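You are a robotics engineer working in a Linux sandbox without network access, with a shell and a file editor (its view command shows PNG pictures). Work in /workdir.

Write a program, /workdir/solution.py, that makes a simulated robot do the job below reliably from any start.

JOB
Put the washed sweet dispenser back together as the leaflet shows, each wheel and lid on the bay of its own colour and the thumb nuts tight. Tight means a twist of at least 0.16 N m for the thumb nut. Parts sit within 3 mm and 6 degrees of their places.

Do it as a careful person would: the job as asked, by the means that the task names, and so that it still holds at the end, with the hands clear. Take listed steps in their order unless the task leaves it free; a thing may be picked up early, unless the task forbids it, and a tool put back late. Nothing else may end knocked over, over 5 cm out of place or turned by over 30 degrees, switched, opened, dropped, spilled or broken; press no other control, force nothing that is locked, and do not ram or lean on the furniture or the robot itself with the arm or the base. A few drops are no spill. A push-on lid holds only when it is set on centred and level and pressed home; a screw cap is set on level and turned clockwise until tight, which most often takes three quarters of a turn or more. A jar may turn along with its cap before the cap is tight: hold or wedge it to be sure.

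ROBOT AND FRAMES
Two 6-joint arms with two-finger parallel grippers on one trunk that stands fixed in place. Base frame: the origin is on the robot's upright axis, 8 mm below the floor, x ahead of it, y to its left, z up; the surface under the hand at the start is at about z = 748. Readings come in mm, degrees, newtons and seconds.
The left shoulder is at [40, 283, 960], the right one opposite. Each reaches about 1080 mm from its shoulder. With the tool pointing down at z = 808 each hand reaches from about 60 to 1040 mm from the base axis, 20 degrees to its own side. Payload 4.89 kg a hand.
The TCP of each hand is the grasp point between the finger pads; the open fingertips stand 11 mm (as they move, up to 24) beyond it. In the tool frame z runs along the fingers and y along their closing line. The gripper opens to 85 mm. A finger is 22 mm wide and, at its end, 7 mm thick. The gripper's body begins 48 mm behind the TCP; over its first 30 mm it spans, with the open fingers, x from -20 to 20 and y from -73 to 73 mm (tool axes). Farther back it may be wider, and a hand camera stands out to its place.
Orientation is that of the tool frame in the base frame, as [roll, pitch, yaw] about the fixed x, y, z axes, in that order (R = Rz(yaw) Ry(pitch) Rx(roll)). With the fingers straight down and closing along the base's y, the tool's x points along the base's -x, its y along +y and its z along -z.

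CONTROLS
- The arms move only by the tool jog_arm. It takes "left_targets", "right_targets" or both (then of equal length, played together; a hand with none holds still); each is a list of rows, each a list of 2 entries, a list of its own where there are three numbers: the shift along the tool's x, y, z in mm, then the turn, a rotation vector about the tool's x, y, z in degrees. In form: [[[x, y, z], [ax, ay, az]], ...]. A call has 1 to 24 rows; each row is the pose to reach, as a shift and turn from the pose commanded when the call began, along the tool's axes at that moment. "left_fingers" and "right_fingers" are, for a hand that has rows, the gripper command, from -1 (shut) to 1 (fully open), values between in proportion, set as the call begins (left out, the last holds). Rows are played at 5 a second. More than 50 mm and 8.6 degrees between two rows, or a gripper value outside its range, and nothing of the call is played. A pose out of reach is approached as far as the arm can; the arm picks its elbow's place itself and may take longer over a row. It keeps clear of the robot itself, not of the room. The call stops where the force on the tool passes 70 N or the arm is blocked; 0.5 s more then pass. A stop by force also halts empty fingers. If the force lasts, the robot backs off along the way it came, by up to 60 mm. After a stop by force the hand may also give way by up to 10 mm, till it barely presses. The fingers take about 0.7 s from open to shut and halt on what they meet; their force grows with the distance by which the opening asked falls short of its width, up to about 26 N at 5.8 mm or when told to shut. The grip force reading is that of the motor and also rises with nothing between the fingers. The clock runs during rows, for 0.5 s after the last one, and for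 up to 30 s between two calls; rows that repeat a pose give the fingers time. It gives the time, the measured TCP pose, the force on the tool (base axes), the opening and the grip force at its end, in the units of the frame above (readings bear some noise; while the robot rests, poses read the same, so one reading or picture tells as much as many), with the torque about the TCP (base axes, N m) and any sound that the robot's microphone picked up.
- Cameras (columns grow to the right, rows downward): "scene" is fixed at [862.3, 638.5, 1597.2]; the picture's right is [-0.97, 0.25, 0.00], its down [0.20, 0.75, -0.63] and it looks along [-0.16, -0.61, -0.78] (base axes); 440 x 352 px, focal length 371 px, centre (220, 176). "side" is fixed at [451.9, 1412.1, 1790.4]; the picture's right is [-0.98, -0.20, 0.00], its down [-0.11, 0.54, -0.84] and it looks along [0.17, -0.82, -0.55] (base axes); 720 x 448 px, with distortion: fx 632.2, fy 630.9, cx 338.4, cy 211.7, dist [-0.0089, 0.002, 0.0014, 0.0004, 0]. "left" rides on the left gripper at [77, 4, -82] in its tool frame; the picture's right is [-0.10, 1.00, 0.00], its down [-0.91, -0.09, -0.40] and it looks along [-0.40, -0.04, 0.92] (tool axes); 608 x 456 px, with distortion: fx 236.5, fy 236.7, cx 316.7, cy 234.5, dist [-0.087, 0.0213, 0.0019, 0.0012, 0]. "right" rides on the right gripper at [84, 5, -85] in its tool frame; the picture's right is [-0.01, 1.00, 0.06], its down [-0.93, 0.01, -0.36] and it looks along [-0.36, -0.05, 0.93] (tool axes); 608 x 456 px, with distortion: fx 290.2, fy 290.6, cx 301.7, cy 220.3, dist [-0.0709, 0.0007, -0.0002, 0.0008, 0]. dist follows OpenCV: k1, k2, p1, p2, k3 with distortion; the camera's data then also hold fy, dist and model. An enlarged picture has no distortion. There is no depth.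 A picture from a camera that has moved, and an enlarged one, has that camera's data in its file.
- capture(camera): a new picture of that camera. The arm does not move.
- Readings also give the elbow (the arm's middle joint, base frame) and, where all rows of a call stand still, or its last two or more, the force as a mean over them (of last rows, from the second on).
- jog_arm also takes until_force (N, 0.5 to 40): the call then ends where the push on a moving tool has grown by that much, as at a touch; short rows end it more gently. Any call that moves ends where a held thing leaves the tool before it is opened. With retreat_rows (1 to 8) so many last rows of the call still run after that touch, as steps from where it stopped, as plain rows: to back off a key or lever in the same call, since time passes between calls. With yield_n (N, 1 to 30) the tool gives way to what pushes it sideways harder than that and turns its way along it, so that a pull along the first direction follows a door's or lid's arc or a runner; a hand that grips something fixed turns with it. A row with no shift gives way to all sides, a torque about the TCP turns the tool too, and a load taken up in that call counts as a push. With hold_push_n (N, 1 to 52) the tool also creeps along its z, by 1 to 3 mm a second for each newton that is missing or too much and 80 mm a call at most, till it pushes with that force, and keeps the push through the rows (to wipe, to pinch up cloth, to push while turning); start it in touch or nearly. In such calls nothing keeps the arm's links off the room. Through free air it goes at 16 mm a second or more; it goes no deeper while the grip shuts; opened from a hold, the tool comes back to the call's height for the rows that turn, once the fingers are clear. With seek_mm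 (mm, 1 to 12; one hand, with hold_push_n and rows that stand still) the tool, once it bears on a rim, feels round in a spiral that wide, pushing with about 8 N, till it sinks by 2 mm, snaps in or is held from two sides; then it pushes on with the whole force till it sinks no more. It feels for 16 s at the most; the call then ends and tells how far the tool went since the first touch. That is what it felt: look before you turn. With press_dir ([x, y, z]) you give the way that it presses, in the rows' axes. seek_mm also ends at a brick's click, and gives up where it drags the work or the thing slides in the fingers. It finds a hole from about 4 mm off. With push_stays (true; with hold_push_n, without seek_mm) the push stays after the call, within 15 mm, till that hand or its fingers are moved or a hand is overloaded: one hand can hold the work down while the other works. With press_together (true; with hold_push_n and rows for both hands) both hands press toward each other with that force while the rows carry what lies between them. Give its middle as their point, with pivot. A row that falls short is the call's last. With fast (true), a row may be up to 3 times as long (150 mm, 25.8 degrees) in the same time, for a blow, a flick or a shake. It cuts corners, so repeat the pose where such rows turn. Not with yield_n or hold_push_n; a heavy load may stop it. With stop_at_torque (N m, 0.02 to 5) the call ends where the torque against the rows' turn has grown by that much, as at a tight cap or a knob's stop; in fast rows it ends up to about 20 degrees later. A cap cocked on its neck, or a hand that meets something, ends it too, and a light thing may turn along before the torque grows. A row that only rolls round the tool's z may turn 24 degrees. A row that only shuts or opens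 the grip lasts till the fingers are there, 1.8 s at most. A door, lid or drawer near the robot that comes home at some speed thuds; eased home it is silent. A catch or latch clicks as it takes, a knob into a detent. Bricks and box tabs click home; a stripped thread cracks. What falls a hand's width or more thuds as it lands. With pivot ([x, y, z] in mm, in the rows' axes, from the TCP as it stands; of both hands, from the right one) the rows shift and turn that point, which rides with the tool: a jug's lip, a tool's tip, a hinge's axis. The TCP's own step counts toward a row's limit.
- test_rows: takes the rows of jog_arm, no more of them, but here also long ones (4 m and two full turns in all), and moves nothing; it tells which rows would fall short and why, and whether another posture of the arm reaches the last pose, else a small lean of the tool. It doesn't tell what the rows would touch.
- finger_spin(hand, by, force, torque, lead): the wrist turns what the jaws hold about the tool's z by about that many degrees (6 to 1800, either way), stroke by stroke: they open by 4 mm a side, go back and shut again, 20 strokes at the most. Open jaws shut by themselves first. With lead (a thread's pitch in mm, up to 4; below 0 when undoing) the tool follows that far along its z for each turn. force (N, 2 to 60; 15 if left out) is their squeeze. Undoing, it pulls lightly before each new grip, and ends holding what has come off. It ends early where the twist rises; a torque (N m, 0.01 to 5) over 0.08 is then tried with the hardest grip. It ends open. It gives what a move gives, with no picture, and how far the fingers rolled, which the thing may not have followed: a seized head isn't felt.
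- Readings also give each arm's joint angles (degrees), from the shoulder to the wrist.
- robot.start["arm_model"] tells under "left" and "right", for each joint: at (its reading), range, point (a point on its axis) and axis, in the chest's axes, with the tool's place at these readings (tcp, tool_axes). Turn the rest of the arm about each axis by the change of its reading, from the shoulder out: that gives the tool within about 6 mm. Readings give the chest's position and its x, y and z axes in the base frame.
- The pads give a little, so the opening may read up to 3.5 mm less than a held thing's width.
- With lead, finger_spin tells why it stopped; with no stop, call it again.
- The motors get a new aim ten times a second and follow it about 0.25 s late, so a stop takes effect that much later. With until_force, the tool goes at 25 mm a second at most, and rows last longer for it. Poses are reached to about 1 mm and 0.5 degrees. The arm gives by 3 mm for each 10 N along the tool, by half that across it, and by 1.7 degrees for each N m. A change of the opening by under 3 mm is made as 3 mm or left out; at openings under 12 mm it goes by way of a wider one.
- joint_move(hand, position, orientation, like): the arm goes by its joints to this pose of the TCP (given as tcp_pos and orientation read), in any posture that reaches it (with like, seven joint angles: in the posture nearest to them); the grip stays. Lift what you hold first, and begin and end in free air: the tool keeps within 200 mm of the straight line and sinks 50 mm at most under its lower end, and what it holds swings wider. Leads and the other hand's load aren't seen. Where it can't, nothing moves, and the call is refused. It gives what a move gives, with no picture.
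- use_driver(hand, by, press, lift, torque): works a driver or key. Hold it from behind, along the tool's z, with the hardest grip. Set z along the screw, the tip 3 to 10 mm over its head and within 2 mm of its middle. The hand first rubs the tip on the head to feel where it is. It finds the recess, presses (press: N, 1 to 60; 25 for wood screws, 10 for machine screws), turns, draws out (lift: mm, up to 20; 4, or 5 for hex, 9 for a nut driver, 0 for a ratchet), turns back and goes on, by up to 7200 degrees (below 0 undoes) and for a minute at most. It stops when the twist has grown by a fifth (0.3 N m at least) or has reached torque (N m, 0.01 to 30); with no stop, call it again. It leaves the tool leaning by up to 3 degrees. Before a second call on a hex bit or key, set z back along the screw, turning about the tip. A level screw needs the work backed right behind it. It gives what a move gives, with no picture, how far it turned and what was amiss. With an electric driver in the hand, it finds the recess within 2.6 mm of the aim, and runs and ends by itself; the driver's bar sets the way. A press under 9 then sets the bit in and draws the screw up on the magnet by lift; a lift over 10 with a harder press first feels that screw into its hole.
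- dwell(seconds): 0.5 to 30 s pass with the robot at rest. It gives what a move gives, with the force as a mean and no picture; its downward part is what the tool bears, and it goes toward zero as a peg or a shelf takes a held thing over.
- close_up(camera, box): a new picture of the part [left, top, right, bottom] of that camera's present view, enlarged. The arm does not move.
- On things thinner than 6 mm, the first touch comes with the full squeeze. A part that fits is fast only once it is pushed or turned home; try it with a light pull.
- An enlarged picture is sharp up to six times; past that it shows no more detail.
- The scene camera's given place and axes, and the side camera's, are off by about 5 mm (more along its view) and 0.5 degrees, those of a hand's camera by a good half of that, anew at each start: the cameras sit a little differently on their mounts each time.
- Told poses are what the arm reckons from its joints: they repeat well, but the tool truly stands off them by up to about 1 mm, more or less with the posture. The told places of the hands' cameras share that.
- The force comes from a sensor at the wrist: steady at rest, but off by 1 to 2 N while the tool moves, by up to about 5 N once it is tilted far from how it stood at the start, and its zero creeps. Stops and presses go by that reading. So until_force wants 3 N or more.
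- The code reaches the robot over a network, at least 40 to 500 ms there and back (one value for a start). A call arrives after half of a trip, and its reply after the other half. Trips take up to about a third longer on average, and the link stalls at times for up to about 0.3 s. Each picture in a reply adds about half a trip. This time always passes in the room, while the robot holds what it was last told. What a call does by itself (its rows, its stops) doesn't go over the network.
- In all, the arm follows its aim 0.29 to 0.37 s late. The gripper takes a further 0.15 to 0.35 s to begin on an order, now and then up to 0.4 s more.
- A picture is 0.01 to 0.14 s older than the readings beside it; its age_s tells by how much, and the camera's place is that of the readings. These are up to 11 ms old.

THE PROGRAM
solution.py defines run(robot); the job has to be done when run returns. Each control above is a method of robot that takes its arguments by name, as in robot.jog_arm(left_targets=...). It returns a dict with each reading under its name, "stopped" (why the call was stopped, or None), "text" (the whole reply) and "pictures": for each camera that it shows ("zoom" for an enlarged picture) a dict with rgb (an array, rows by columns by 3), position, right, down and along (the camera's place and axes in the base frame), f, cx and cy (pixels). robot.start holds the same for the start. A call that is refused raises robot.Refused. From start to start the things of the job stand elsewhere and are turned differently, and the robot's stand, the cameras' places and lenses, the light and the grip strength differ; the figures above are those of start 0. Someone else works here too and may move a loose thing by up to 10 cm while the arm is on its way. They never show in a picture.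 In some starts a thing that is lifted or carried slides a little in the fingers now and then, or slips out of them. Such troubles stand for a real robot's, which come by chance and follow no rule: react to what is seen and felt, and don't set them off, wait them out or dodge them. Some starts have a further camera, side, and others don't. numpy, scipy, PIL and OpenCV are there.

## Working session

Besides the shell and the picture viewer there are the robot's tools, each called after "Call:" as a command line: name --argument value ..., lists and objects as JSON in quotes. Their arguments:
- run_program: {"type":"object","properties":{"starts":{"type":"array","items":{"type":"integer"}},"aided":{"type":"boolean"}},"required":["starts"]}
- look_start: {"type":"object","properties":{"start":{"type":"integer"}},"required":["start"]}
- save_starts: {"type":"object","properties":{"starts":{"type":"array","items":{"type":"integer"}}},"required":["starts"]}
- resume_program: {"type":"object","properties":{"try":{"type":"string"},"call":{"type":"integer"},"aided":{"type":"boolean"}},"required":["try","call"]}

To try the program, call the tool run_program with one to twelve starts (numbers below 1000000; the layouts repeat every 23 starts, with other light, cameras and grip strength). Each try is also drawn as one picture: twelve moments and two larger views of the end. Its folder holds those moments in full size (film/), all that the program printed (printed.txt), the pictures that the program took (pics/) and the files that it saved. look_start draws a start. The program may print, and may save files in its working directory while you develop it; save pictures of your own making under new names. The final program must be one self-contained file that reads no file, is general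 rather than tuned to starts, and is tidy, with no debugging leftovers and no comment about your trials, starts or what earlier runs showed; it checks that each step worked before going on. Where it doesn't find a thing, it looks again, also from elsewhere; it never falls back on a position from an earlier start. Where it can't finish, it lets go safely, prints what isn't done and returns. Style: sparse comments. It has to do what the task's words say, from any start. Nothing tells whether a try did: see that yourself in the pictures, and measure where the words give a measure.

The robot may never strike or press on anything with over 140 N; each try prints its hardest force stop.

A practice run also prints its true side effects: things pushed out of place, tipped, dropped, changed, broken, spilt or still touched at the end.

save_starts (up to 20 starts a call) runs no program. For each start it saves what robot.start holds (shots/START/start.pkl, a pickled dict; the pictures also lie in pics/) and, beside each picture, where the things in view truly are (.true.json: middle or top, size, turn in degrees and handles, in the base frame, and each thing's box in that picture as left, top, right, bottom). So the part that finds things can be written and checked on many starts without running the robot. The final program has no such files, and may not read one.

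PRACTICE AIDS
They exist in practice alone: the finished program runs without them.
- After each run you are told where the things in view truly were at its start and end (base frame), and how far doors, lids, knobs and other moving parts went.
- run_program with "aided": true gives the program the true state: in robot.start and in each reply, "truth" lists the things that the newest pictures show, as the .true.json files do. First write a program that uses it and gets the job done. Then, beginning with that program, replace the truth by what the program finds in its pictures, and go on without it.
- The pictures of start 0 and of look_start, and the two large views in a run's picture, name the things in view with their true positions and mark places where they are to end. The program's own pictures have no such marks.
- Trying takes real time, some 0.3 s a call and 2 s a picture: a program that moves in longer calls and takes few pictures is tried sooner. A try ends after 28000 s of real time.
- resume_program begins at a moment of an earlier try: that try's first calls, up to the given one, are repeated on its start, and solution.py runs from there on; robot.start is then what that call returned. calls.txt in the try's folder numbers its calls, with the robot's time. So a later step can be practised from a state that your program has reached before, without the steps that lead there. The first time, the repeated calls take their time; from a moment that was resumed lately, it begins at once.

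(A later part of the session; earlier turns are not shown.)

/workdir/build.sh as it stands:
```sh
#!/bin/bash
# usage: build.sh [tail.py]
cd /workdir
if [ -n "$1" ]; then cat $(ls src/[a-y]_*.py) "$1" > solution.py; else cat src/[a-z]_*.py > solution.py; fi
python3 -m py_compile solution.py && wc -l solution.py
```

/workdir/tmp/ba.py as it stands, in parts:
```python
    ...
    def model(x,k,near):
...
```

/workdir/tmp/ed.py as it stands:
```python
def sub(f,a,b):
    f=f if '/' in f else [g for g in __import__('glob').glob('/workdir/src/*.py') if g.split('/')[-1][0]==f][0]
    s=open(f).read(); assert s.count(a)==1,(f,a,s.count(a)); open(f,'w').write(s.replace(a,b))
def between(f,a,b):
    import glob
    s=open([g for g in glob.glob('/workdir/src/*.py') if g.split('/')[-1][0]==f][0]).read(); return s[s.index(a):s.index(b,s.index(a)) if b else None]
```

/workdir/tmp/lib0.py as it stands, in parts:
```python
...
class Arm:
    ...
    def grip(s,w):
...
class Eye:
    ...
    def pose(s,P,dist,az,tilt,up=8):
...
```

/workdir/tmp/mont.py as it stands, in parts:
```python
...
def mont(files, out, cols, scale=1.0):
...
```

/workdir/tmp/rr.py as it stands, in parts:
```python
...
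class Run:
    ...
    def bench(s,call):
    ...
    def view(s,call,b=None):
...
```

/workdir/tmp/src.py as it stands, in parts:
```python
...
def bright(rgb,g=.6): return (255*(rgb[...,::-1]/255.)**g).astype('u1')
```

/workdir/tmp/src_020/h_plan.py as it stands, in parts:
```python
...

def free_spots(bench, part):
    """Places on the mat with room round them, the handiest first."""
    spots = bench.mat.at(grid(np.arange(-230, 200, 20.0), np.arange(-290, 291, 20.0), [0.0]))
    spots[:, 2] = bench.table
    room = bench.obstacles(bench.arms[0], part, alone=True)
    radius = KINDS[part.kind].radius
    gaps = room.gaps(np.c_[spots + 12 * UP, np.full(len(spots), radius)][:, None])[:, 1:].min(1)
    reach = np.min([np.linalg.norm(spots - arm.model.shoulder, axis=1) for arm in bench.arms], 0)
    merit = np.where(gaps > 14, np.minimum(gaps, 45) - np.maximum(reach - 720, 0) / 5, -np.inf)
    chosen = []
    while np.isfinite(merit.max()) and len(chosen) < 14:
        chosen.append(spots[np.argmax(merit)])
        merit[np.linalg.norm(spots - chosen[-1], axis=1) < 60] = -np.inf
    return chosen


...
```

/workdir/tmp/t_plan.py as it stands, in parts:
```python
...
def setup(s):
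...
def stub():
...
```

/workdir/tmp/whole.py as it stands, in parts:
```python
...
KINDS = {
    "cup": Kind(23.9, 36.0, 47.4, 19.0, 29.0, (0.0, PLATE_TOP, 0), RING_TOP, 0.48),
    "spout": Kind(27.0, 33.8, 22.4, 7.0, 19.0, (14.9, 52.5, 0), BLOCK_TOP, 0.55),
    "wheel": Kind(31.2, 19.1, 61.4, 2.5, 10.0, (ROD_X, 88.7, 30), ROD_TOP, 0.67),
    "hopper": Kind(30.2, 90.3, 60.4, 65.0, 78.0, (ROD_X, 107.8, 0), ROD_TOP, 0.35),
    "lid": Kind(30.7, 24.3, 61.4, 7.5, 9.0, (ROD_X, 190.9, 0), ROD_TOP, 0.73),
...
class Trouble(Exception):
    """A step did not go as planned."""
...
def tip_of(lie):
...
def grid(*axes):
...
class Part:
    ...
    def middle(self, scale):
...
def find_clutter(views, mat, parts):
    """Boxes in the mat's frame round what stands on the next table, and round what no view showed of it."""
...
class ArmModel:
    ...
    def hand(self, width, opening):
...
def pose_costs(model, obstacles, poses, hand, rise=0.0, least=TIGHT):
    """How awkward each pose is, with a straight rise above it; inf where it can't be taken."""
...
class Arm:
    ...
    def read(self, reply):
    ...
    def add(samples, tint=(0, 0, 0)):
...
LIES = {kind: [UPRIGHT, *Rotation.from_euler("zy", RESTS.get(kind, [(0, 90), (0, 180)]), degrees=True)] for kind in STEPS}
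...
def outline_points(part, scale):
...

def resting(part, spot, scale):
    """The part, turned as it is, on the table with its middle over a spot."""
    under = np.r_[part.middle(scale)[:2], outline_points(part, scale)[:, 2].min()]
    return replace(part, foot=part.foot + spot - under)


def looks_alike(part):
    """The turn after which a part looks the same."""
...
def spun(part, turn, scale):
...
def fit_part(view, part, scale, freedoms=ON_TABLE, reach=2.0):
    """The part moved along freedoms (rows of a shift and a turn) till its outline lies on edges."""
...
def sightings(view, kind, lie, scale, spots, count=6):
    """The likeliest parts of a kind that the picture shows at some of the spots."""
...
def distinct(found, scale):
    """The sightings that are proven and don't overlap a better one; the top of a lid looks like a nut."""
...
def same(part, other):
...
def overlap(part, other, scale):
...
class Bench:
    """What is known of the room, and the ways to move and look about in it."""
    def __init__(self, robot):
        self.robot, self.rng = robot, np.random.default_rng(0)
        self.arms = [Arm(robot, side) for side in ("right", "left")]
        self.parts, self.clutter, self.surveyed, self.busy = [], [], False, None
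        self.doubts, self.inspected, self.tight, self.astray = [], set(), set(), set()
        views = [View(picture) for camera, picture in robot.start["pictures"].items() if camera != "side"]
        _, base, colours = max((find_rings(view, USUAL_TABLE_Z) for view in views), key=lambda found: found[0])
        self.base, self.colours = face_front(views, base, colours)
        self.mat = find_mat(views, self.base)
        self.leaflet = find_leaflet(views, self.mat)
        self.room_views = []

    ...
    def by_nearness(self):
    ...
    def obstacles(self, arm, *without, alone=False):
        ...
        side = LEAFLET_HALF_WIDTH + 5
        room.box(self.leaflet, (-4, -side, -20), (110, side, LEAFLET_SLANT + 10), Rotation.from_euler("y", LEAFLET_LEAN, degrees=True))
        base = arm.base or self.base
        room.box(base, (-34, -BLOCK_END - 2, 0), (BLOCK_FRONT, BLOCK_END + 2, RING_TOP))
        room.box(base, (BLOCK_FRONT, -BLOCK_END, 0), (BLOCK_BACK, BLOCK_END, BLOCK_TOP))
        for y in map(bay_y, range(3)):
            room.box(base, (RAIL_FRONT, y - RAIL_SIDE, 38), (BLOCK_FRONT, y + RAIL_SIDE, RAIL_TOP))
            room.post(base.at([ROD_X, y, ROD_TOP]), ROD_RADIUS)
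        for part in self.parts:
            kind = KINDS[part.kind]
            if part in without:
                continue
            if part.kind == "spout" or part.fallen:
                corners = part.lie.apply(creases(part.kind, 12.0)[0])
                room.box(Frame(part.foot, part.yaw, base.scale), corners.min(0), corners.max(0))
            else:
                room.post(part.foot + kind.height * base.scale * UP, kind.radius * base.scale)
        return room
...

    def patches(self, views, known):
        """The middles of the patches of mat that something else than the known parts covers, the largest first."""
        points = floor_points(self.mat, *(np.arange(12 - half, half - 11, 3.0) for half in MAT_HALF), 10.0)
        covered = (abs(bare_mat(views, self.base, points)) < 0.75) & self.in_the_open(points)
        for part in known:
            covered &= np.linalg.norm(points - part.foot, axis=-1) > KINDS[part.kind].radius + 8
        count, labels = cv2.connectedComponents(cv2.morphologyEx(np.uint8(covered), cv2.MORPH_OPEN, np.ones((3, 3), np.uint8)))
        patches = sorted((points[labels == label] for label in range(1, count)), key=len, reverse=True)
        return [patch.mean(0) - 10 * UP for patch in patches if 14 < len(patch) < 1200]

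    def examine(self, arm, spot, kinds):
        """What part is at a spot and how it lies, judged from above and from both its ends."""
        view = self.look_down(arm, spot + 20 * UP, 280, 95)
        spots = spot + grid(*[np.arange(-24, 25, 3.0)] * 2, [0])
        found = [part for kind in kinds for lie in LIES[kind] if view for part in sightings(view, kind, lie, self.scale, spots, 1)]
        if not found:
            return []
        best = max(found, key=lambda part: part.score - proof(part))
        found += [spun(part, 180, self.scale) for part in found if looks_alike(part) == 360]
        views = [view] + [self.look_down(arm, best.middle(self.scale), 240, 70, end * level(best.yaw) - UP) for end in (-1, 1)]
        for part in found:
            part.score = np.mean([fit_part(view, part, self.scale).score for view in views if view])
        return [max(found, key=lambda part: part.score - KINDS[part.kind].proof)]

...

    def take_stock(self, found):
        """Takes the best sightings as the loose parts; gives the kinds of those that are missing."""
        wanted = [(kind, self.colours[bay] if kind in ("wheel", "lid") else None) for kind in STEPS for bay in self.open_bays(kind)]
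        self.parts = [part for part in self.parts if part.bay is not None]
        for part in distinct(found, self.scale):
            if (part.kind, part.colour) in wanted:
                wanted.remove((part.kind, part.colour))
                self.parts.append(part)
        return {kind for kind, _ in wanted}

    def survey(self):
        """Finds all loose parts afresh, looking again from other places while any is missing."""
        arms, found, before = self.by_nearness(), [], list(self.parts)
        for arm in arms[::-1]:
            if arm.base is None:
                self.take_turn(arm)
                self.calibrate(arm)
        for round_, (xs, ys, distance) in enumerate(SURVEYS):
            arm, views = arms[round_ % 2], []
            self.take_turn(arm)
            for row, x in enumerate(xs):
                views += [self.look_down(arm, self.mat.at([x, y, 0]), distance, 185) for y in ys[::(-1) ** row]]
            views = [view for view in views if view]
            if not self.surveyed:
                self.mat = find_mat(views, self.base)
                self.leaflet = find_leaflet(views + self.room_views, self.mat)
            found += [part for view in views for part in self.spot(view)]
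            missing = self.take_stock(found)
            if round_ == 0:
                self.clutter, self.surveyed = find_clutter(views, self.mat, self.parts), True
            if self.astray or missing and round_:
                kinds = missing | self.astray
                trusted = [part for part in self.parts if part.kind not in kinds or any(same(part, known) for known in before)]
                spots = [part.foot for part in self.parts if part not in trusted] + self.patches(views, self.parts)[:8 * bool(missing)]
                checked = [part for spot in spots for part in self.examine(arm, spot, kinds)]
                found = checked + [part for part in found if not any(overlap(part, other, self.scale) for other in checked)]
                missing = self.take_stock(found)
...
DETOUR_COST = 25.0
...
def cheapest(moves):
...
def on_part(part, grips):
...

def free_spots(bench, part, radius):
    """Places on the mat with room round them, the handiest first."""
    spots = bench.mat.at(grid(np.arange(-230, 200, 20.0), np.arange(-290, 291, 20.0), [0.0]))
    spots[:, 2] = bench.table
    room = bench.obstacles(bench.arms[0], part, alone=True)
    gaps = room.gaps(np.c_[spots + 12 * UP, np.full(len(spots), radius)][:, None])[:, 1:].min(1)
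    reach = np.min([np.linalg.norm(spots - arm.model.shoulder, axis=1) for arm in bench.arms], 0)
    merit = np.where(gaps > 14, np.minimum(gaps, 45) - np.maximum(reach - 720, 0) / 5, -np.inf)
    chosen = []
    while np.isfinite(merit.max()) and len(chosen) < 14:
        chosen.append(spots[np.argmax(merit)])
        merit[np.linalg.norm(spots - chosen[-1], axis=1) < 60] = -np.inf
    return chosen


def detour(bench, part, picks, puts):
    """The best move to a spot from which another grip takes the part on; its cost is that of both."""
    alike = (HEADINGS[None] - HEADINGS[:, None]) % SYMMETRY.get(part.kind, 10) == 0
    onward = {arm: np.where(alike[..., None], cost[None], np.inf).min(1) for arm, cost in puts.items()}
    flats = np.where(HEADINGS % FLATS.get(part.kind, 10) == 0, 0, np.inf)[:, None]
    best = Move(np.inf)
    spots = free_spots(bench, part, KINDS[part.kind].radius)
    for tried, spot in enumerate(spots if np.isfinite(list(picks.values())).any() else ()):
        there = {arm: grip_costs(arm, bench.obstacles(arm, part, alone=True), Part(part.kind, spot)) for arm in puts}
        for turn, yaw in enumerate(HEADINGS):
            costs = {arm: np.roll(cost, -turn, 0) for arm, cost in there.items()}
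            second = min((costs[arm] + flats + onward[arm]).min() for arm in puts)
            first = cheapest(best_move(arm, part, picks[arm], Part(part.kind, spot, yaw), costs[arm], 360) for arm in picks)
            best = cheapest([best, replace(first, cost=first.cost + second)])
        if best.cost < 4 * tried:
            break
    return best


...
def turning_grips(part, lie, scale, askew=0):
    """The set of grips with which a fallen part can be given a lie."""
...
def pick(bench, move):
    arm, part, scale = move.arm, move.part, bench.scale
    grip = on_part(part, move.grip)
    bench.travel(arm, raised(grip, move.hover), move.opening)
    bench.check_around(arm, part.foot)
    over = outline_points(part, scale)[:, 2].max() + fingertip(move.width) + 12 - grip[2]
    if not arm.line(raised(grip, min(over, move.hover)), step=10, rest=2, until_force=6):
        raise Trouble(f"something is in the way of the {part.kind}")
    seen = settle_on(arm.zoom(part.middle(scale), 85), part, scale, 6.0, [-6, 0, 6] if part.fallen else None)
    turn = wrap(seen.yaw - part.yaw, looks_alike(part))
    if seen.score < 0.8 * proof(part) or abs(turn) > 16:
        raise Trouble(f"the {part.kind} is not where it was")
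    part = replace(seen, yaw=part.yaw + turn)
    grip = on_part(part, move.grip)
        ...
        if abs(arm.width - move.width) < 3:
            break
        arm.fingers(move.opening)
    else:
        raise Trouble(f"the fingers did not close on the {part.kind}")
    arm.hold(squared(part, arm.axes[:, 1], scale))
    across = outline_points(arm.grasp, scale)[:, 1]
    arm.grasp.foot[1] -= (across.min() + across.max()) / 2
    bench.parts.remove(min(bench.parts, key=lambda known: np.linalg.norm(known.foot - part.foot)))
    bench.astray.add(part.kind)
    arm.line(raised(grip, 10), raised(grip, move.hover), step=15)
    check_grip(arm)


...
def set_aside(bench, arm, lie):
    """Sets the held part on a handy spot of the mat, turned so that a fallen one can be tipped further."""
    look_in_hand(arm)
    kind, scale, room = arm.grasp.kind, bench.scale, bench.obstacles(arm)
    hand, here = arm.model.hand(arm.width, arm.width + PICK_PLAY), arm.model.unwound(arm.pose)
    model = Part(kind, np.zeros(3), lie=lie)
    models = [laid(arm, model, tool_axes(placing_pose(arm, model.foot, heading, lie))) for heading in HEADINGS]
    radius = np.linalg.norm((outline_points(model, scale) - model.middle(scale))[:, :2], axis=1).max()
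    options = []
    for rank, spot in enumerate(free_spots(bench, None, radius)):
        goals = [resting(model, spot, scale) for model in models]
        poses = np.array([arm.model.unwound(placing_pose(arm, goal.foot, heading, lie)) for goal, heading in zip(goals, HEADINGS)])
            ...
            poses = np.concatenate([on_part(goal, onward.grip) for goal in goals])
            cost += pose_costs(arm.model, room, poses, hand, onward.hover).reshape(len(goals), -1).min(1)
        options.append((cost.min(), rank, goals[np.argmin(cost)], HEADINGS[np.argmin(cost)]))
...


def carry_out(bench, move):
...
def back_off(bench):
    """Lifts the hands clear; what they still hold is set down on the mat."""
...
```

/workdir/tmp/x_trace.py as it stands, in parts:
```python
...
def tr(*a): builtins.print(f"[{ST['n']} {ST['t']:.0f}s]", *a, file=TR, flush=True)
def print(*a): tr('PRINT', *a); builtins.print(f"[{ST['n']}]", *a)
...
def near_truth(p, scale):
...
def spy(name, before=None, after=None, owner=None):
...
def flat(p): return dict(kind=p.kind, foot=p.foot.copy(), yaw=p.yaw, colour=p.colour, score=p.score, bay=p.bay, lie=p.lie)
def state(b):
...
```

```bash
cd /workdir/tmp && cat > e1.py <<'E'
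from ed import *
sub('g',between('g','            missing = self.take_stock(found)\n            if round_',None),'''            missing = self.take_stock(checked, found)
            if round_ == 0:
                self.clutter, self.surveyed = find_clutter(views, self.mat, self.parts), True
            unsure = [(part.foot, missing | {part.kind}) for part in self.parts
                      if before and not any(same(part, known) for known in before + checked)]
            unsure += [(spot, missing) for spot in self.patches(views)[:6] if missing]
            checked += [part for spot, kinds in unsure for part in self.examine(arm, spot, kinds)]
            if not self.take_stock(checked, found):
                return


''')
sub('g','arms, found, before = self.by_nearness(), [], list(self.parts)','arms, before, found, checked = self.by_nearness(), list(self.parts), [], []')
sub('g','def take_stock(self, found):','def take_stock(self, checked, found):')
sub('g','''        for part in distinct(found, self.scale):
            if (part''','''        found = [part for part in found if not any(overlap(part, other, self.scale) for other in checked)]
        for part in distinct(checked + found, self.scale):
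            if (part''')
sub('g',', self.astray = [], set(), set(), set()',' = [], set(), set()')
sub('g','def patches(self, views, known):','def patches(self, views):')
sub('g','''        for part in known:
            covered &= np.linalg.norm(points - part.foot, axis=-1) > KINDS[part.kind].radius + 8''','''        for part in self.parts:
            covered &= np.linalg.norm((points - part.middle(self.scale))[..., :2], axis=-1) > spread(part, self.scale) + 8''')
sub('g','''        return [max(found, key=lambda part: part.score - KINDS[part.kind].proof)]''','''        return distinct([max(found, key=lambda part: part.score - KINDS[part.kind].proof)], self.scale)''')
sub('f','def resting(','''def spread(part, scale):
    return np.linalg.norm((outline_points(part, scale) - part.middle(scale))[:, :2], axis=1).max()


def resting(''')
sub('i','''    radius = np.linalg.norm((outline_points(model, scale) - model.middle(scale))[:, :2], axis=1).max()
''','')
sub('i','free_spots(bench, None, radius)','free_spots(bench, model)')
sub('h','def free_spots(bench, part, radius):','def free_spots(bench, part):')
sub('h','np.full(len(spots), radius)','np.full(len(spots), spread(part, bench.scale))')
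sub('h','free_spots(bench, part, KINDS[part.kind].radius)','free_spots(bench, part)')
sub('i','''    bench.parts.remove(min(bench.parts, key=lambda known: np.linalg.norm(known.foot - part.foot)))
    bench.astray.add(part.kind)
''','')
sub('i','''    over = outline''','''    bench.parts = [known for known in bench.parts if not same(known, part)]
    over = outline''')
E
python3 e1.py; cat >> x_trace.py <<'E'
def on_exam(r, b, arm, spot, kinds):
    REC.append(('exam', ST['n'], spot, kinds, ST['truth']))
    tr('  EXAM', spot, kinds, [(p.kind, round(tip_of(p.lie)), round(p.yaw), f'{p.score:.2f}', near_truth(p, b.scale)) for p in r])
spy('examine', after=on_exam, owner=Bench)
E
sed -i 's/dyaw {wrap(p.yaw - t\[.yaw.\], 30):.1f}/dyaw {wrap(p.yaw - t["yaw"] - 90, 360 if p.fallen else 30):.1f}/; s/t\["yaw"\]/t[YAW]/; s/^TR = /YAW = "yaw"; TR = /' x_trace.py; grep -n dyaw x_trace.py
cat > x_tip.py <<'E'
def tip_over(b, kind, lies):
    parts = sorted([p for p in b.parts if p.kind == kind and not p.fallen and p.bay is None], key=lambda p: min(np.linalg.norm(p.foot - a.model.shoulder) for a in b.arms))
    for lie in lies:
        moves = []
        for part in parts:
            for arm in b.arms:
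                room = b.obstacles(arm, part, alone=True)
                side = lie.as_matrix()[1, 1] < 0.5
                for turn in range(0, 1 if part.fallen or kind == 'spout' else 360, 120 if kind == 'wheel' else 30):
                    p = replace(part, yaw=part.yaw + turn)
                    if side:
                        s = 90 * np.sign(lie.as_matrix()[1, 0]); p = replace(p, yaw=p.yaw - s, lie=Rotation.from_euler('z', s, degrees=True))
                    g = turning_grips(p, lie, b.scale)
                    cost = pose_costs(arm.model, room, on_part(p, g.grip), arm.model.hand(g.width, g.opening), g.hover) + g.cost
                    moves += [replace(g, cost=cost[i], arm=arm, grip=g.grip[i]) for i in np.argsort(cost)[:1]]
        m = cheapest(moves)
        if np.isinf(m.cost): return print('cannot tip', kind, tip_of(lie))
        carry_out(b, m)
        parts = b.parts[-1:]
        REC.append(('tipped', ST['n'], flat(parts[0]))); tr('TIPPED', kind, round(tip_of(lie)), round(parts[0].yaw))
        b.examine(m.arm, np.r_[parts[0].middle(b.scale)[:2], b.table], {kind})
plain_assemble = assemble
def assemble(b):
    if not ST.get('tipped'):
        ST['tipped'] = 1
        for kind, order in (('hopper', [1, 2]), ('hopper', [1]), ('cup', [1, 2]), ('cup', [1]), ('spout', [1, 5]), ('spout', [3]), ('spout', [2]), ('wheel', [1]), ('lid', [1, 2]), ('nut', [1, 2]), ('nut', [1])):
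            try: tip_over(b, kind, [LIES[kind][i] for i in order])
            except Trouble as e: print('tip', kind, e); back_off(b); b.survey()
        b.parts = [p for p in b.parts if not p.fallen]
        REC.append(('move', ST['n'], state(b))); tr('ALL TIPPED')
        raise Trouble('tipped')
    plain_assemble(b)
E
cat x_trace.py x_tip.py > x.py; cd ..; cat > tmp/t3.py <<'E'
from t_plan import *
stub(); whole.ST={}; whole.REC=[]; whole.tr=print; whole.flat=whole.state=lambda p:0; Bench.examine=lambda *a:[]; Bench.survey=Bench.inspect=lambda *a:0
exec(open('tmp/x_tip.py').read(),whole.__dict__)
co=whole.carry_out
def c2(b,m):
    b.robot.hold=m.width; t=time.time(); co(b,m); print(f"   {m.part.kind} {tip_of(m.part.lie):.0f}->{tip_of(m.lie):.0f} {m.goal and m.goal.bay} {m.arm.side} {m.grip} cost {m.cost:.0f} end tilt {m.arm.pose[4]:.0f} {time.time()-t:.0f}s")
whole.carry_out=c2
for s in map(int,sys.argv[1:]):
    r,b=setup(s)
    try: whole.assemble(b)
    except Trouble as e: print(e)
    whole.assemble(b)
E
python3 tmp/t3.py 3
```

```text
30:    return f"err {d} tilt {t.get('tilt')} dyaw {wrap(p.yaw - t[YAW] - 90, 360 if p.fallen else 30):.1f}" if np.linalg.norm(d) < 25 else ''
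   hopper 0->90 None right [-6.53  0.   65.75  0.   42.  ] cost 3 end tilt -48 1sTraceback (most recent call last):
  File "/workdir/tmp/t3.py", line 10, in <module>
    try: whole.assemble(b)
         ~~~~~~~~~~~~~~^^^
  File "<string>", line 27, in assemble
  File "<string>", line 20, in tip_over
KeyError: 'n'
```

```bash
cd /workdir; sed -i "s/whole.ST={}/whole.ST={'n':0}/; s/^    whole.assemble(b)$/    b.parts=ALL[0]; whole.assemble(b)/; s/co(b,m); print/co(b,m); ALL[0]=list(b.parts); print/; s/^co=/ALL=[0]; co=/" tmp/t3.py; python3 tmp/t3.py 3 | grep -v TIPPED
```

```text
   hopper 0->90 None right [-6.53  0.   65.75  0.   42.  ] cost 3 end tilt -48 1s
cannot tip hopper 180.0
   hopper 0->90 None right [-6.53  0.   65.75  0.   42.  ] cost 3 end tilt -48 1s
   cup 0->86 None right [-7.66  0.   26.54  0.   42.  ] cost 5 end tilt -44 3s
cannot tip cup 180.0
   cup 0->86 None right [-7.66  0.   26.54  0.   42.  ] cost 5 end tilt -44 2s
   spout 0->90 None left [-10.98   0.    28.37 180.   -42.  ] cost 5 end tilt 48 1s
   spout 90->-174 None right [ 2.06  0.   10.33  0.   48.  ] cost 4 end tilt -48 2s
   spout 0->90 None right [-10.53   6.22  28.36 180.   -30.  ] cost 6 end tilt 60 3s
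cannot tip spout -89.99999999999999
   wheel 0->90 None right [-6.87  0.   24.62  0.   42.  ] cost 5 end tilt -48 2s
   lid 0->90 None left [-6.87  0.   24.62  0.   42.  ] cost 5 end tilt -48 1s
   lid 90->180 None right [-1.21  0.    6.87  0.   48.  ] cost 5 end tilt -42 2s
   nut 0->90 None right [-12.04   0.    27.85   0.    42.  ] cost 5 end tilt -48 2s
cannot tip nut 180.0
   nut 0->90 None right [-12.04   0.    27.85   0.    42.  ] cost 5 end tilt -48 2s
tipped
   cup 86->0 None right [ 25.66   0.     9.92   0.   -42.  ] cost 4 end tilt 43 1s
   cup 86->0 None right [ 21.92  -0.97  11.82 -12.   -24.  ] cost 10 end tilt 61 1s
   cup 0->0 2 right [ 0.6   1.04 41.78 60.   -6.  ] cost 1 end tilt -6 0s
   cup 0->0 0 right [  1.04  -0.6   41.78 330.    -6.  ] cost 1 end tilt -6 1s
   cup 0->0 1 right [  2.06  -1.19  42.55 330.   -12.  ] cost 2 end tilt -12 0s
   spout 90->0 None right [ 26.41   5.47  15.     0.   -42.  ] cost 5 end tilt 48 1s
   spout -174->90 None right [  9.06   0.    -2.13   0.   -42.  ] cost 6 end tilt 54 2s
   spout 90->0 None right [ 28.37  -0.    10.98 180.    48.  ] cost 3 end tilt -42 2s
   spout 0->0 0 right [ -2.81   0.    33.03 180.   -12.  ] cost 7 end tilt -12 1s
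   spout 0->0 2 right [ -2.81   0.    33.03 180.   -12.  ] cost 10 end tilt -12 0s
   spout 0->0 1 right [-9.06  0.   32.34  0.   42.  ] cost 15 end tilt 42 1s
   wheel 90->0 None right [ 24.62  -0.     6.87 180.    48.  ] cost 3 end tilt -42 2s
   wheel 0->0 1 right [  5.88  -4.94  21.87 140.    60.  ] cost 11 end tilt 60 0s
   wheel 0->0 2 right [  5.5    4.61  22.99 220.    54.  ] cost 13 end tilt 54 0s
   wheel 0->0 0 left [ -4.61   5.5   22.99 310.    54.  ] cost 16 end tilt 54 0s
   hopper 90->0 None right [ 65.75  -0.     6.53 180.    48.  ] cost 3 end tilt -42 1s
   hopper 90->0 None right [ 65.75  -0.     6.53 180.    48.  ] cost 3 end tilt -42 2s
   hopper 0->0 1 right [ -0.82   0.47  83.73 150.    -6.  ] cost 1 end tilt -6 0s
   hopper 0->0 2 right [ -0.61   0.73  83.73 310.     6.  ] cost 1 end tilt 6 0s
   hopper 0->0 0 right [  1.44  -1.21  84.54 320.   -12.  ] cost 1 end tilt -12 0s
   lid 180->90 None right [  7.53  -0.     0.55 180.    48.  ] cost 5 end tilt -42 3s
   lid 90->0 None right [ 21.96   0.     8.62   0.   -30.  ] cost 4 end tilt 60 1s
   lid 0->0 2 right [ 0.87  0.32 28.13 20.   -6.  ] cost 2 end tilt -6 1s
   lid 0->0 1 right [  0.32  -0.87  28.13 110.     6.  ] cost 2 end tilt 6 0s
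   lid 0->0 0 right [  0.32  -0.87  28.13 290.    -6.  ] cost 2 end tilt -6 0s
   nut 90->0 None right [ 26.88   0.    13.01   0.   -42.  ] cost 5 end tilt 48 1s
   nut 90->0 None right [ 26.88   0.    13.01   0.   -42.  ] cost 5 end tilt 48 1s
   nut 0->0 2 right [ 0.    0.   26.62 30.    0.  ] cost 8 end tilt -0 0s
   nut 0->0 0 right [  0.     0.    26.62 120.     0.  ] cost 11 end tilt -0 0s
   nut 0->0 None right [-2.38 -1.37 28.38 30.   12.  ] cost 11 end tilt 12 0s
   nut 0->0 1 right [ 0.    0.   26.62  0.    0.  ] cost 6 end tilt 0 0s
```

```bash
cd /workdir/tmp; python3 - <<'E'
from ed import *
sub('./x_tip.py','''    for lie in lies:
''','''    global better_lie
    for k, lie in enumerate(lies):
''')
sub('./x_tip.py','''        carry_out(b, m)
''','''        plain = better_lie
        if lies[k + 1:]: better_lie = lambda p: lies[k + 1]
        try: carry_out(b, m)
        finally: better_lie = plain
''')
E
cat x_trace.py x_tip.py > x.py; cd ..; (python3 tmp/t3.py 3 2 | grep -E "cannot|Error|Trouble" & python3 tmp/t3.py 10 | grep -E "cannot|Error|Trouble"; wait); ./build.sh tmp/x.py
```

```text
cannot tip spout -89.99999999999999
cannot tip spout -89.99999999999999
1934 solution.py
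Traceback (most recent call last):
  File "/workdir/tmp/t3.py", line 12, in <module>
    b.parts=ALL[0]; whole.assemble(b)
                    ~~~~~~~~~~~~~~^^^
  File "<string>", line 36, in assemble
  File "/workdir/tmp/whole.py", line 1800, in assemble
    carry_out(bench, next_move(bench, kind))
    ~~~~~~~~~^^^^^^^^^^^^^^^^^^^^^^^^^^^^^^^
  File "/workdir/tmp/t3.py", line 6, in c2
    b.robot.hold=m.width; t=time.time(); co(b,m); ALL[0]=list(b.parts); print(f"   {m.part.kind} {tip_of(m.part.lie):.0f}->{tip_of(m.lie):.0f} {m.goal and m.goal.bay} {m.arm.side} {m.grip} cost {m.cost:.0f} end tilt {m.arm.pose[4]:.0f} {time.time()-t:.0f}s")
                                         ~~^^^^^
  File "/workdir/tmp/whole.py", line 1708, in carry_out
    return set_aside(bench, arm, move.lie)
  File "/workdir/tmp/whole.py", line 1700, in set_aside
    raise Trouble("there is no room to set a part down")
whole.Trouble: there is no room to set a part down
```

```bash
cd /workdir/tmp; python3 - <<'E'
from ed import *
sub('i','.reshape(len(goals), -1).min(1)','.reshape(len(goals), -1).min(1, initial=DETOUR_COST)')
sub('./t3.py','t=time.time(); co(b,m);','t=time.time(); print(m.part.kind,m.grip,end=""); co(b,m);')
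E
cd ..; (python3 tmp/t3.py 2 2>&1 | grep -E -B3 "Trace" & python3 tmp/t3.py 10 2>&1| grep -E -B3 "Trace"; wait); ./build.sh tmp/x.py
```

```text
1934 solution.py
```

Call:
run_program --starts '[3,2,10]' --aided true

```text
start 3: the program ran to its end; ended at 4929 s after 2919 calls; force stops 0; side effects: sd nut1 is still touched; picture: runs/021_start3/film.png
truly, at the start (base frame, mm): catch cup middle [445.0, -558.0, 752.0], turned -44.0 degrees; spout middle [590.0, -733.0, 751.0], turned 134.0 degrees; portion wheel middle [502.0, -656.0, 744.0], turned 132.0 degrees; hopper middle [804.0, -543.0, 778.0], turned 39.0 degrees; hopper lid middle [619.0, -199.0, 746.0], turned 123.0 degrees; catch cup middle [907.0, -395.0, 752.0], turned 102.0 degrees; spout middle [566.0, -341.0, 751.0], turned -121.0 degrees; portion wheel middle [550.0, -590.0, 744.0], turned -29.0 degrees; hopper middle [691.0, -600.0, 778.0], turned -107.0 degrees; hopper lid middle [598.0, -272.0, 746.0], turned -174.0 degrees; catch cup middle [702.0, -707.0, 752.0], turned 120.0 degrees; spout middle [511.0, -334.0, 751.0], turned -114.0 degrees; portion wheel middle [695.0, -115.0, 744.0], turned -135.0 degrees; hopper middle [956.0, -278.0, 778.0], turned -127.0 degrees; hopper lid middle [787.0, -145.0, 746.0], turned 129.0 degrees; thumb nut middle [882.0, -275.0, 743.0], turned 161.0 degrees
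truly, at the end (base frame, mm): catch cup middle [377.0, -557.0, 752.0], turned -38.0 degrees; spout middle [613.0, -739.0, 751.0], turned 120.0 degrees; portion wheel middle [558.0, -686.0, 764.0], turned -120.0 degrees; hopper middle [761.0, -566.0, 763.0], turned -50.0 degrees; hopper lid middle [619.0, -199.0, 746.0], turned 123.0 degrees; catch cup middle [716.0, -210.0, 756.0], turned 154.0 degrees; spout middle [566.0, -341.0, 751.0], turned -121.0 degrees; portion wheel middle [550.0, -590.0, 744.0], turned -29.0 degrees; hopper middle [647.0, -633.0, 778.0], turned -176.0 degrees; hopper lid middle [611.0, -281.0, 763.0], turned -50.0 degrees; catch cup middle [702.0, -707.0, 752.0], turned 120.0 degrees; spout middle [463.0, -544.0, 753.0], turned 0.0 degrees; portion wheel middle [695.0, -115.0, 744.0], turned -135.0 degrees; hopper middle [956.0, -278.0, 778.0], turned -127.0 degrees; hopper lid middle [787.0, -145.0, 746.0], turned 129.0 degrees; thumb nut middle [882.0, -275.0, 743.0], turned 161.0 degrees
[237] tip spout there is no room to set a part down
[416] tip spout there is no room to set a part down
[591] cannot tip spout -89.99999999999999
[697] tip lid there is no room to set a part down
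[912] tip nut there is no room to set a part down
[1226] tip nut there is no room to set a part down
[1356] Setback: there is no room to set a part down.
[1486] Setback: there is no room to set a part down.
[1616] Setback: there is no room to set a part down.
[1746] Setback: there is no room to set a part down.
[1876] Setback: there is no room to set a part down.
[2006] Setback: there is no room to set a part down.
[2136] Setback: there is no room to set a part down.
[2266] Setback: there is no room to set a part down.
[2396] Setback: there is no room to set a part down.
[2526] Setback: there is no room to set a part down.
[2656] Setback: there is no room to set a part down.
[2786] Setback: there is no room to set a part down.
[2919] Not done: cup of the red bay, cup of the yellow bay, cup of the green bay, spout of the red bay, spout of the yellow bay, spout of the green bay, wheel of the red bay, wheel of the yellow bay, wheel of the green bay, hopper of the red bay, hopper of the yellow bay, hopper of the green bay, lid of the red bay, lid of the yellow bay, lid of the green bay, nut of the red bay, nut of the yellow bay, nut of the green bay.
rods [[761.0, -375.0], [704.0, -440.0], [647.0, -506.0]] yaw -131 z [761, 802, 830, 882, 930, 950]

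start 2: the program ran to its end; ended at 7573 s after 2692 calls; force stops 0; side effects: none; picture: runs/021_start2/film.png
truly, at the start (base frame, mm): catch cup middle [386.0, -6.0, 760.0], turned 76.0 degrees; spout middle [744.0, 92.0, 758.0], turned -154.0 degrees; portion wheel middle [846.0, 106.0, 751.0], turned -167.0 degrees; hopper middle [828.0, -204.0, 787.0], turned 55.0 degrees; hopper lid middle [815.0, -82.0, 754.0], turned 128.0 degrees; catch cup middle [835.0, 24.0, 760.0], turned 176.0 degrees; spout middle [429.0, -235.0, 758.0], turned -13.0 degrees; portion wheel middle [403.0, -117.0, 751.0], turned -7.0 degrees; hopper middle [715.0, -248.0, 787.0], turned -69.0 degrees; hopper lid middle [928.0, -1.0, 754.0], turned -49.0 degrees; catch cup middle [650.0, 67.0, 760.0], turned 68.0 degrees; spout middle [352.0, -200.0, 758.0], turned 4.0 degrees; portion wheel middle [614.0, -239.0, 751.0], turned -125.0 degrees; hopper middle [972.0, -128.0, 787.0], turned 56.0 degrees; hopper lid middle [551.0, 63.0, 754.0], turned 14.0 degrees; thumb nut middle [763.0, 40.0, 750.0], turned 64.0 degrees
truly, at the end (base frame, mm): catch cup middle [606.0, -57.0, 768.0], turned -11.0 degrees; spout middle [699.0, -61.0, 811.0], turned -170.0 degrees; portion wheel middle [709.0, -118.0, 841.0], turned 71.0 degrees; hopper middle [709.0, -118.0, 896.0], turned -21.0 degrees; hopper lid middle [709.0, -118.0, 947.0], turned 129.0 degrees; catch cup middle [695.0, -41.0, 768.0], turned 173.0 degrees; spout middle [611.0, -77.0, 811.0], turned -170.0 degrees; portion wheel middle [619.0, -134.0, 841.0], turned -170.0 degrees; hopper middle [620.0, -134.0, 896.0], turned 78.0 degrees; hopper lid middle [620.0, -134.0, 947.0], turned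 -49.0 degrees; catch cup middle [516.0, -72.0, 768.0], turned -179.0 degrees; spout middle [520.0, -93.0, 811.0], turned -170.0 degrees; portion wheel middle [531.0, -150.0, 841.0], turned -168.0 degrees; hopper middle [531.0, -149.0, 896.0], turned 56.0 degrees; hopper lid middle [530.0, -149.0, 947.0], turned -53.0 degrees; thumb nut middle [710.0, -118.0, 968.0], turned -165.0 degrees
[161] tip cup there is no room to set a part down
[345] tip spout there is no room to set a part down
[486] tip spout there is no room for the arm
[610] cannot tip spout -89.99999999999999
[674] tip lid there is no room to set a part down
[845] tip nut there is no room to set a part down
[1011] Setback: tipped.
[1306] Setback: the spout is not where it was.
[1595] Setback: there is no room to set a part down.
[1800] Setback: there is no room to set a part down.
[2237] Setback: the lid is not where it was.
[2297] Setback: the lid is not where it was.
[2377] Setback: there is no room to set a part down.
[2562] Setback: the fingers did not close on the nut.
[2692] The dispenser is assembled.
rods [[709.0, -118.0], [619.0, -134.0], [530.0, -150.0]] yaw -170 z [768, 811, 840, 895, 946, 967]

start 10: the program ran to its end; ended at 3438 s after 1669 calls; force stops 0; side effects: sd nut1 is still touched; picture: runs/021_start10/film.png
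truly, at the start (base frame, mm): catch cup middle [631.0, -141.0, 758.0], turned 38.0 degrees; spout middle [692.0, 178.0, 757.0], turned -157.0 degrees; portion wheel middle [938.0, 156.0, 750.0], turned 34.0 degrees; hopper middle [982.0, -151.0, 783.0], turned -169.0 degrees; hopper lid middle [409.0, 105.0, 752.0], turned 18.0 degrees; catch cup middle [836.0, -148.0, 758.0], turned -92.0 degrees; spout middle [656.0, 142.0, 757.0], turned -163.0 degrees; portion wheel middle [867.0, 49.0, 750.0], turned 120.0 degrees; hopper middle [496.0, -111.0, 783.0], turned 164.0 degrees; hopper lid middle [492.0, 136.0, 752.0], turned 27.0 degrees; catch cup middle [564.0, 118.0, 758.0], turned 158.0 degrees; spout middle [352.0, -79.0, 757.0], turned 14.0 degrees; portion wheel middle [726.0, -147.0, 750.0], turned -143.0 degrees; hopper middle [916.0, -95.0, 783.0], turned 101.0 degrees; hopper lid middle [442.0, -320.0, 752.0], turned 18.0 degrees; thumb nut middle [877.0, 224.0, 749.0], turned -49.0 degrees
truly, at the end (base frame, mm): 
[292] tip spout there is no room to set a part down
[495] tip spout the spout is not where it was
[690] cannot tip spout -89.99999999999999
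[957] tip nut there is no room to set a part down
[1085] Setback: there is no room to set a part down.
[1175] Setback: there is no room to set a part down.
[1265] Setback: there is no room to set a part down.
[1270] Setback: row 1 steps farther than a row can; nothing moved.
[1314] Setback: there is no room to set a part down.
[1358] Setback: there is no room to set a part down.
[1402] Setback: there is no room to set a part down.
[1446] Setback: there is no room to set a part down.
[1490] Setback: there is no room to set a part down.
[1534] Setback: there is no room to set a part down.
[1578] Setback: there is no room to set a part down.
[1622] Setback: there is no room to set a part down.
[1669] Not done: cup of the red bay, cup of the yellow bay, cup of the green bay, spout of the red bay, spout of the yellow bay, spout of the green bay, wheel of the red bay, wheel of the yellow bay, wheel of the green bay, hopper of the red bay, hopper of the yellow bay, hopper of the green bay, lid of the red bay, lid of the yellow bay, lid of the green bay, nut of the red bay, nut of the yellow bay, nut of the green bay.
rods [[753.0, -12.0], [672.0, -32.0], [591.0, -51.0]] yaw -166 z [766, 806, 832, 883, 929, 948]
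```

```bash
cd /workdir; awk -F'[[ ]' '$2>185 && $2<240' runs/021_start3/trace.txt | cut -c1-170 | sed 's/stopped in row.*//' | head -40; grep -B3 -A1 "steps farther" runs/021_start10/trace.txt | cut -c1-400
```

```text
[187 488s]   in hand cup 0.72 [ 0.4 -0.   0.4] [ 0.   1.3 -0. ] err [-0.  -0.2 -0.1] tilt 85 dyaw -171.3
[191 498s]    jog_arm r [ 719.6 -201.5  765.1] F [ 0.3 -1.4  1. ] w 45.1 
[191 498s]   down cup [ 0.6  0.5 -0.4]
[192 500s]    jog_arm r [ 719.7 -201.6  765. ] F [ 0.5 -1.2  0. ] w 54.8 
[193 502s] TIPPED cup 86 70
[199 515s]   EXAM [ 716.  -209.7  734.9] {'cup'} [('cup', 85, 71, '0.65', 'err [ 0.7 -0.4  0.4] tilt 86 dyaw -173.5')]
[199 515s] MOVE spout None [ 506.9 -332.8  734.9] -> None left grip [-11.    0.   28.4 180.  -42. ] cost 5
[202 529s]    jog_arm l [ 475.9 -154.9  893.5] F [1.7 1.  0. ] w 37.6 
[203 531s]    jog_arm l [ 496.1 -327.9  827. ] F [ 2.3  1.2 -0.2] w 37.6 
[205 536s]    jog_arm l [ 497.4 -328.7  804.1] F [ 2.6  1.6 -0.3] w 37.6 
[206 536s]   seen spout 0.65 [-2.5  1.3  0. ] err [-6.6  2.4  0.2] tilt 0 dyaw 0.3
[207 540s]    jog_arm l [ 494.2 -327.2  763.4] F [ 2.9  1.6 -0.4] w 37.6 
[208 542s]    jog_arm l [ 494.2 -327.2  763.6] F [ 3.3  1.4 -0.5] w 21.6 
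[211 545s]   in hand spout 0.58 [-1.4  0.   3. ] [-0. -0. -0.] err [-3.7  1.  -0.8] tilt 0 dyaw 0.5
[214 556s]   in hand spout 0.65 [ 0.6 -0.  -1. ] [0.  0.2 0. ] err [-0.2 -0.1  4.5] tilt 90 dyaw 76.2
[218 566s]    jog_arm l [ 462.5 -531.6  770. ] F [2.7 1.3 6. ] w 21.6 
[218 566s]   down spout [-0.6 -0.3 -1.5]
[219 568s]    jog_arm l [ 462.3 -531.4  767. ] F [3.5 1.2 0. ] w 31.2 
[220 571s] TIPPED spout 90 90
[226 581s]   EXAM [ 463.1 -545.1  734.9] {'spout'} [('spout', 90, 91, '0.82', 'err [-0.4  0.6  5.5] tilt 90 dyaw 0.6')]
[226 581s] MOVE spout None [ 463.1 -561.3  758.5] -> None right grip [ 2.   0.  10.3  0.  48. ] cost 4
[229 598s]    jog_arm r [ 464.2 -558.5  833. ] F [-0.3  1.4  0.4] w 37.9 
[231 602s]    jog_arm r [ 463.7 -559.4  807.7] F [-0.8  0.4  0.1] w 37.9 
[232 602s]   seen spout 0.74 [0.  0.6 0. ] err [0.2 0.5 5.5] tilt 90 dyaw -0.3
[233 606s]    jog_arm r [ 463.1 -558.3  769. ] F [-1.   0.7  0.8] w 37.9 
[234 608s]    jog_arm r [ 463.1 -558.3  769. ] F [-0.9  0.7  1.1] w 21.6 
[237 611s]   in hand spout 0.42 [-2.6  0.   1.9] [-0.   0.4 -0. ] err [-0.3 -0.1  2.6] tilt 90 dyaw 171.8
[237 611s] PRINT tip spout there is no room to set a part down
[238 611s]   in hand spout 0.41 [-0.1 -0.   0.2] [0. 0. 0.] err [-0.3 -0.   2.4] tilt 90 dyaw 139.0
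[1265 2992s] PRINT Setback: there is no room to set a part down.
[1266 2992s]   in hand nut 0.81 [0.2 0.  0. ] [ 0.  -0.1  0. ] 
[1269 3018s]    jog_arm l [ 404.7 -304.   901.2] F [ 1.   1.  -0.9] w 29.2 left hand out of reach, approached as far as the arm can: row 20 (row 20: the arm would meet the other arm; short by 6.0 mm and 2.0 degrees)
[1270 3018s] PRINT Setback: row 1 steps farther than a row can; nothing moved.
[1271 3018s]   in hand nut 0.77 [ 0.1  0.  -0.1] [-0.   0.2 -0. ] 
```

```bash
cd /workdir; for s in 3 2 10; do echo == $s; grep -A1 TIPPED runs/021_start$s/trace.txt | grep -v '^--' | paste - - | sed -E 's/\[[0-9]+ [0-9]+s\] +EXAM \[[^]]*\] \{[^}]*\}//' | cut -c1-170; done
```

```text
== 3
[69 187s] TIPPED hopper 90 10	 [('hopper', 90, 10, '0.46', 'err [ 0.7 -0.7 -0. ] tilt 90 dyaw -180.0')]
[93 246s] TIPPED hopper 180 -180	 [('hopper', 180, 0, '0.52', 'err [ 0.5 -1.   0.4] tilt 180 dyaw 86.0')]
[119 316s] TIPPED hopper 90 40	 [('hopper', 90, 40, '0.47', 'err [ 0.2 -1.2 -0. ] tilt 90 dyaw 0.0')]
[144 382s] TIPPED cup 86 80	 [('cup', 85, 81, '0.64', 'err [ 0.3 -1.2  0.4] tilt 86 dyaw 2.7')]
[168 437s] TIPPED cup 180 20	 [('cup', 180, -11, '0.34', 'err [ 0.2 -0.5  0.2] tilt 180 dyaw -63.2')]
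[193 502s] TIPPED cup 86 70	 [('cup', 85, 71, '0.65', 'err [ 0.7 -0.4  0.4] tilt 86 dyaw -173.5')]
[220 571s] TIPPED spout 90 90	 [('spout', 90, 91, '0.82', 'err [-0.4  0.6  5.5] tilt 90 dyaw 0.6')]
[654 1767s] TIPPED wheel 90 150	 [('wheel', 90, 150, '0.63', 'err [-0.3 -1.8  0.5] tilt 90 dyaw 179.7')]
[680 1834s] TIPPED lid 90 -140	 [('lid', 90, 220, '0.77', 'err [ 0.3 -0.8  1.5] tilt 90 dyaw 179.5')]
[896 2454s] TIPPED nut 90 -100	 [('nut', 90, 260, '0.66', '')]
== 2
[68 177s] TIPPED hopper 90 -90	 []
[92 237s] TIPPED hopper 180 180	 [('hopper', 180, 0, '0.36', 'err [ 0.3  0.7 -0.7] tilt 180 dyaw -165.0')]
[120 316s] TIPPED hopper 90 -80	 []
[146 382s] TIPPED cup 86 -140	 [('cup', 86, 220, '0.63', 'err [-0.7  0.4 -0.7] tilt 86 dyaw -177.7')]
[301 776s] TIPPED cup 86 50	 [('cup', 86, 51, '0.67', 'err [-0.8  0.6 -0.7] tilt 86 dyaw -172.2')]
[327 837s] TIPPED spout 90 -99	 [('spout', 90, 261, '0.67', 'err [-0.   1.5  5.4] tilt 90 dyaw -0.4')]
[628 1720s] TIPPED wheel 90 -180	 []
[656 1800s] TIPPED lid 90 170	 [('lid', 90, 170, '0.71', 'err [-0.7  0.3 -0.3] tilt 90 dyaw -0.3')]
[828 2311s] TIPPED nut 90 -170	 []
[1004 2818s] TIPPED nut 90 100	 [('nut', 90, 100, '0.68', '')]
[1011 2834s] ALL TIPPED	[1011 2834s] PRINT Setback: tipped.
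== 10
[66 168s] TIPPED hopper 90 -90	 []
[92 231s] TIPPED hopper 180 -80	 [('hopper', 180, 0, '0.42', 'err [ 0.5 -0.6  0.1] tilt 180 dyaw -40.0')]
[118 302s] TIPPED hopper 90 -110	 [('hopper', 90, 250, '0.37', 'err [-0.5 -0.5  0.3] tilt 90 dyaw -179.5')]
[141 354s] TIPPED cup 86 -150	 [('cup', 86, 210, '0.65', 'err [-0.   0.1  1.1] tilt 86 dyaw -20.6')]
[221 489s] TIPPED cup 180 60	 [('cup', 180, 11, '0.44', 'err [ 0.2 -0.5  0. ] tilt 180 dyaw 29.7')]
[249 566s] TIPPED cup 86 -160	 [('cup', 85, 201, '0.70', 'err [0.1 0.5 0.1] tilt 86 dyaw -27.3')]
[276 633s] TIPPED spout 90 170	 [('spout', 90, 171, '0.73', 'err [ 0.1 -0.4  6. ] tilt 90 dyaw -0.3')]
[710 1892s] TIPPED wheel 90 100	 [('wheel', 90, 460, '0.66', 'err [ 0.7 -0.5 -0.2] tilt 90 dyaw -0.2')]
[780 2056s] TIPPED lid 90 30	 [('lid', 90, 30, '0.60', 'err [ 0.5 -0.7  0.8] tilt 90 dyaw -179.9')]
[804 2112s] TIPPED lid 180 -170	 [('lid', 180, 1, '0.54', 'err [-0.5 -0.5  0.6] tilt 180 dyaw -84.0')]
[831 2181s] TIPPED nut 90 20	 [('nut', 90, 20, '0.63', 'err [ 0.  -0.1  0.6] tilt 90 dyaw 0.2')]
[855 2232s] TIPPED nut 180 90	 [('nut', 180, 8, '0.67', 'err [-0.2  0.   0.3] tilt 180 dyaw -15.2')]
```

```bash
cd /workdir/tmp; cat > t1.py <<'E'
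from rr import *
ims=[]
for name in ('021_start3','021_start2','021_start10'):
    R=Run(name); C=sorted(R.pics)
    for r in R.rec:
        if r[0]!='tipped': continue
        p=Part(**r[2]); cs=[c for c in C if c>r[1]][:3]; b=R.bench(r[1]); V=[R.view(c,b)[2] for c in cs]; s=b.scale
        spot=np.r_[p.middle(s)[:2],b.table]; spots=spot+grid(*[np.arange(-24,25,3.)]*2,[0])
        H=[('true',fit_part(V[0],p,s))]
        if looks_alike(p)==360: H.append(('flip',spun(H[0][1],180,s)))
        H+=[(round(tip_of(l)),q) for l in LIES[p.kind] for q in sightings(V[0],p.kind,l,s,spots,1)]
        print(name[9:],r[1],p.kind,round(tip_of(p.lie)),' '.join(f"{n}:"+'/'.join(f'{100*fit_part(v,q,s).score:.0f}' for v in V) for n,q in H))
        if p.kind=='hopper' and len(ims)<18: ims+=[bright(v.rgb,.8) for v in V]
mont(ims,'a.png',6,.36)
E
python3 t1.py
```

```text
3 69 hopper 90 true:3/6/5 flip:-2/6/4 90:42/52/46
3 93 hopper 180 true:48/54/52 0:38/36/40 90:9/-2/-1 180:48/54/53
3 119 hopper 90 true:18/9/5 flip:15/11/7 90:42/52/47
3 144 cup 86 true:44/26/40 flip:32/20/12 0:19/9/4 86:64/69/58 180:30/30/6
3 168 cup 180 true:26/53/24 0:32/20/18 86:24/15/7 180:28/53/22
3 193 cup 86 true:71/63/59 flip:24/20/20 0:20/11/10 86:71/63/60 180:26/15/13
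3 220 spout 90 true:83/78/84 flip:66/67/69 0:51/21/46 90:83/78/84 -90:41/40/42 90:30/36/30 90:32/18/30 -174:49/24/45 -139:28/15/30
3 654 wheel 90 true:64/8/13 flip:64/8/13 0:12/5/6 90:72/62/57
3 680 lid 90 true:88/88/41 flip:53/13/44 90:88/88/56
3 896 nut 90 true:61/71/67 flip:23/7/23 0:18/13/20 90:60/71/67 180:9/5/17
2 68 hopper 90 true:42/45/58 flip:34/33/50 90:18/10/0
2 92 hopper 180 true:34/40/32 0:22/30/29 90:13/4/13 180:34/41/33
2 120 hopper 90 true:36/40/40 flip:28/32/35 90:19/6/1
2 146 cup 86 true:42/23/15 flip:27/10/16 0:22/12/14 86:58/73/58 180:31/10/11
2 301 cup 86 true:52/28/30 flip:31/21/9 0:16/15/10 86:62/75/65 180:29/36/11
2 327 spout 90 true:74/71/55 flip:53/56/43 0:54/19/7 90:75/71/55 -90:59/20/24 90:39/16/27 90:26/18/19 -174:55/26/16 -139:42/14/5
2 628 wheel 90 true:70/10/48 flip:70/10/48 90:42/0/3
2 656 lid 90 true:49/6/7 flip:38/4/17 90:75/81/56
2 828 nut 90 true:78/63/70 flip:17/18/11 0:15/24/39 90:14/1/-0 180:14/6/8
2 1004 nut 90 true:66/70/68 flip:9/9/20 0:17/12/9 90:66/70/68 180:10/3/9
10 66 hopper 90 true:23/21/26 flip:20/14/22 90:20/-0/2
10 92 hopper 180 true:41/52/31 0:26/36/21 90:11/1/1 180:43/52/30
10 118 hopper 90 true:9/4/9 flip:3/4/4 90:46/33/31 180:7/3/1
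10 141 cup 86 true:36/13/10 flip:20/8/10 0:15/17/9 86:74/67/55 180:25/37/16
10 221 cup 180 true:43/44/53 0:40/17/24 86:24/10/1 180:39/43/52
10 249 cup 86 true:76/71/61 flip:34/19/23 0:17/17/5 86:76/71/62 180:26/36/7
10 276 spout 90 true:68/79/73 flip:57/65/48 0:44/29/22 90:68/79/73 -90:50/16/18 90:34/23/12 90:36/19/15 -174:41/27/18 -139:30/9/4
10 710 wheel 90 true:73/67/59 flip:73/67/59 90:73/67/59
10 780 lid 90 true:61/65/53 flip:39/30/47 90:61/65/53
10 804 lid 180 true:64/47/48 0:54/51/47 90:7/11/4 180:64/48/50
10 831 nut 90 true:35/6/6 flip:9/1/3 0:22/14/28 90:64/68/59 180:12/6/24
10 855 nut 180 true:60/68/73 0:82/17/11 90:18/5/6 180:60/68/73
```

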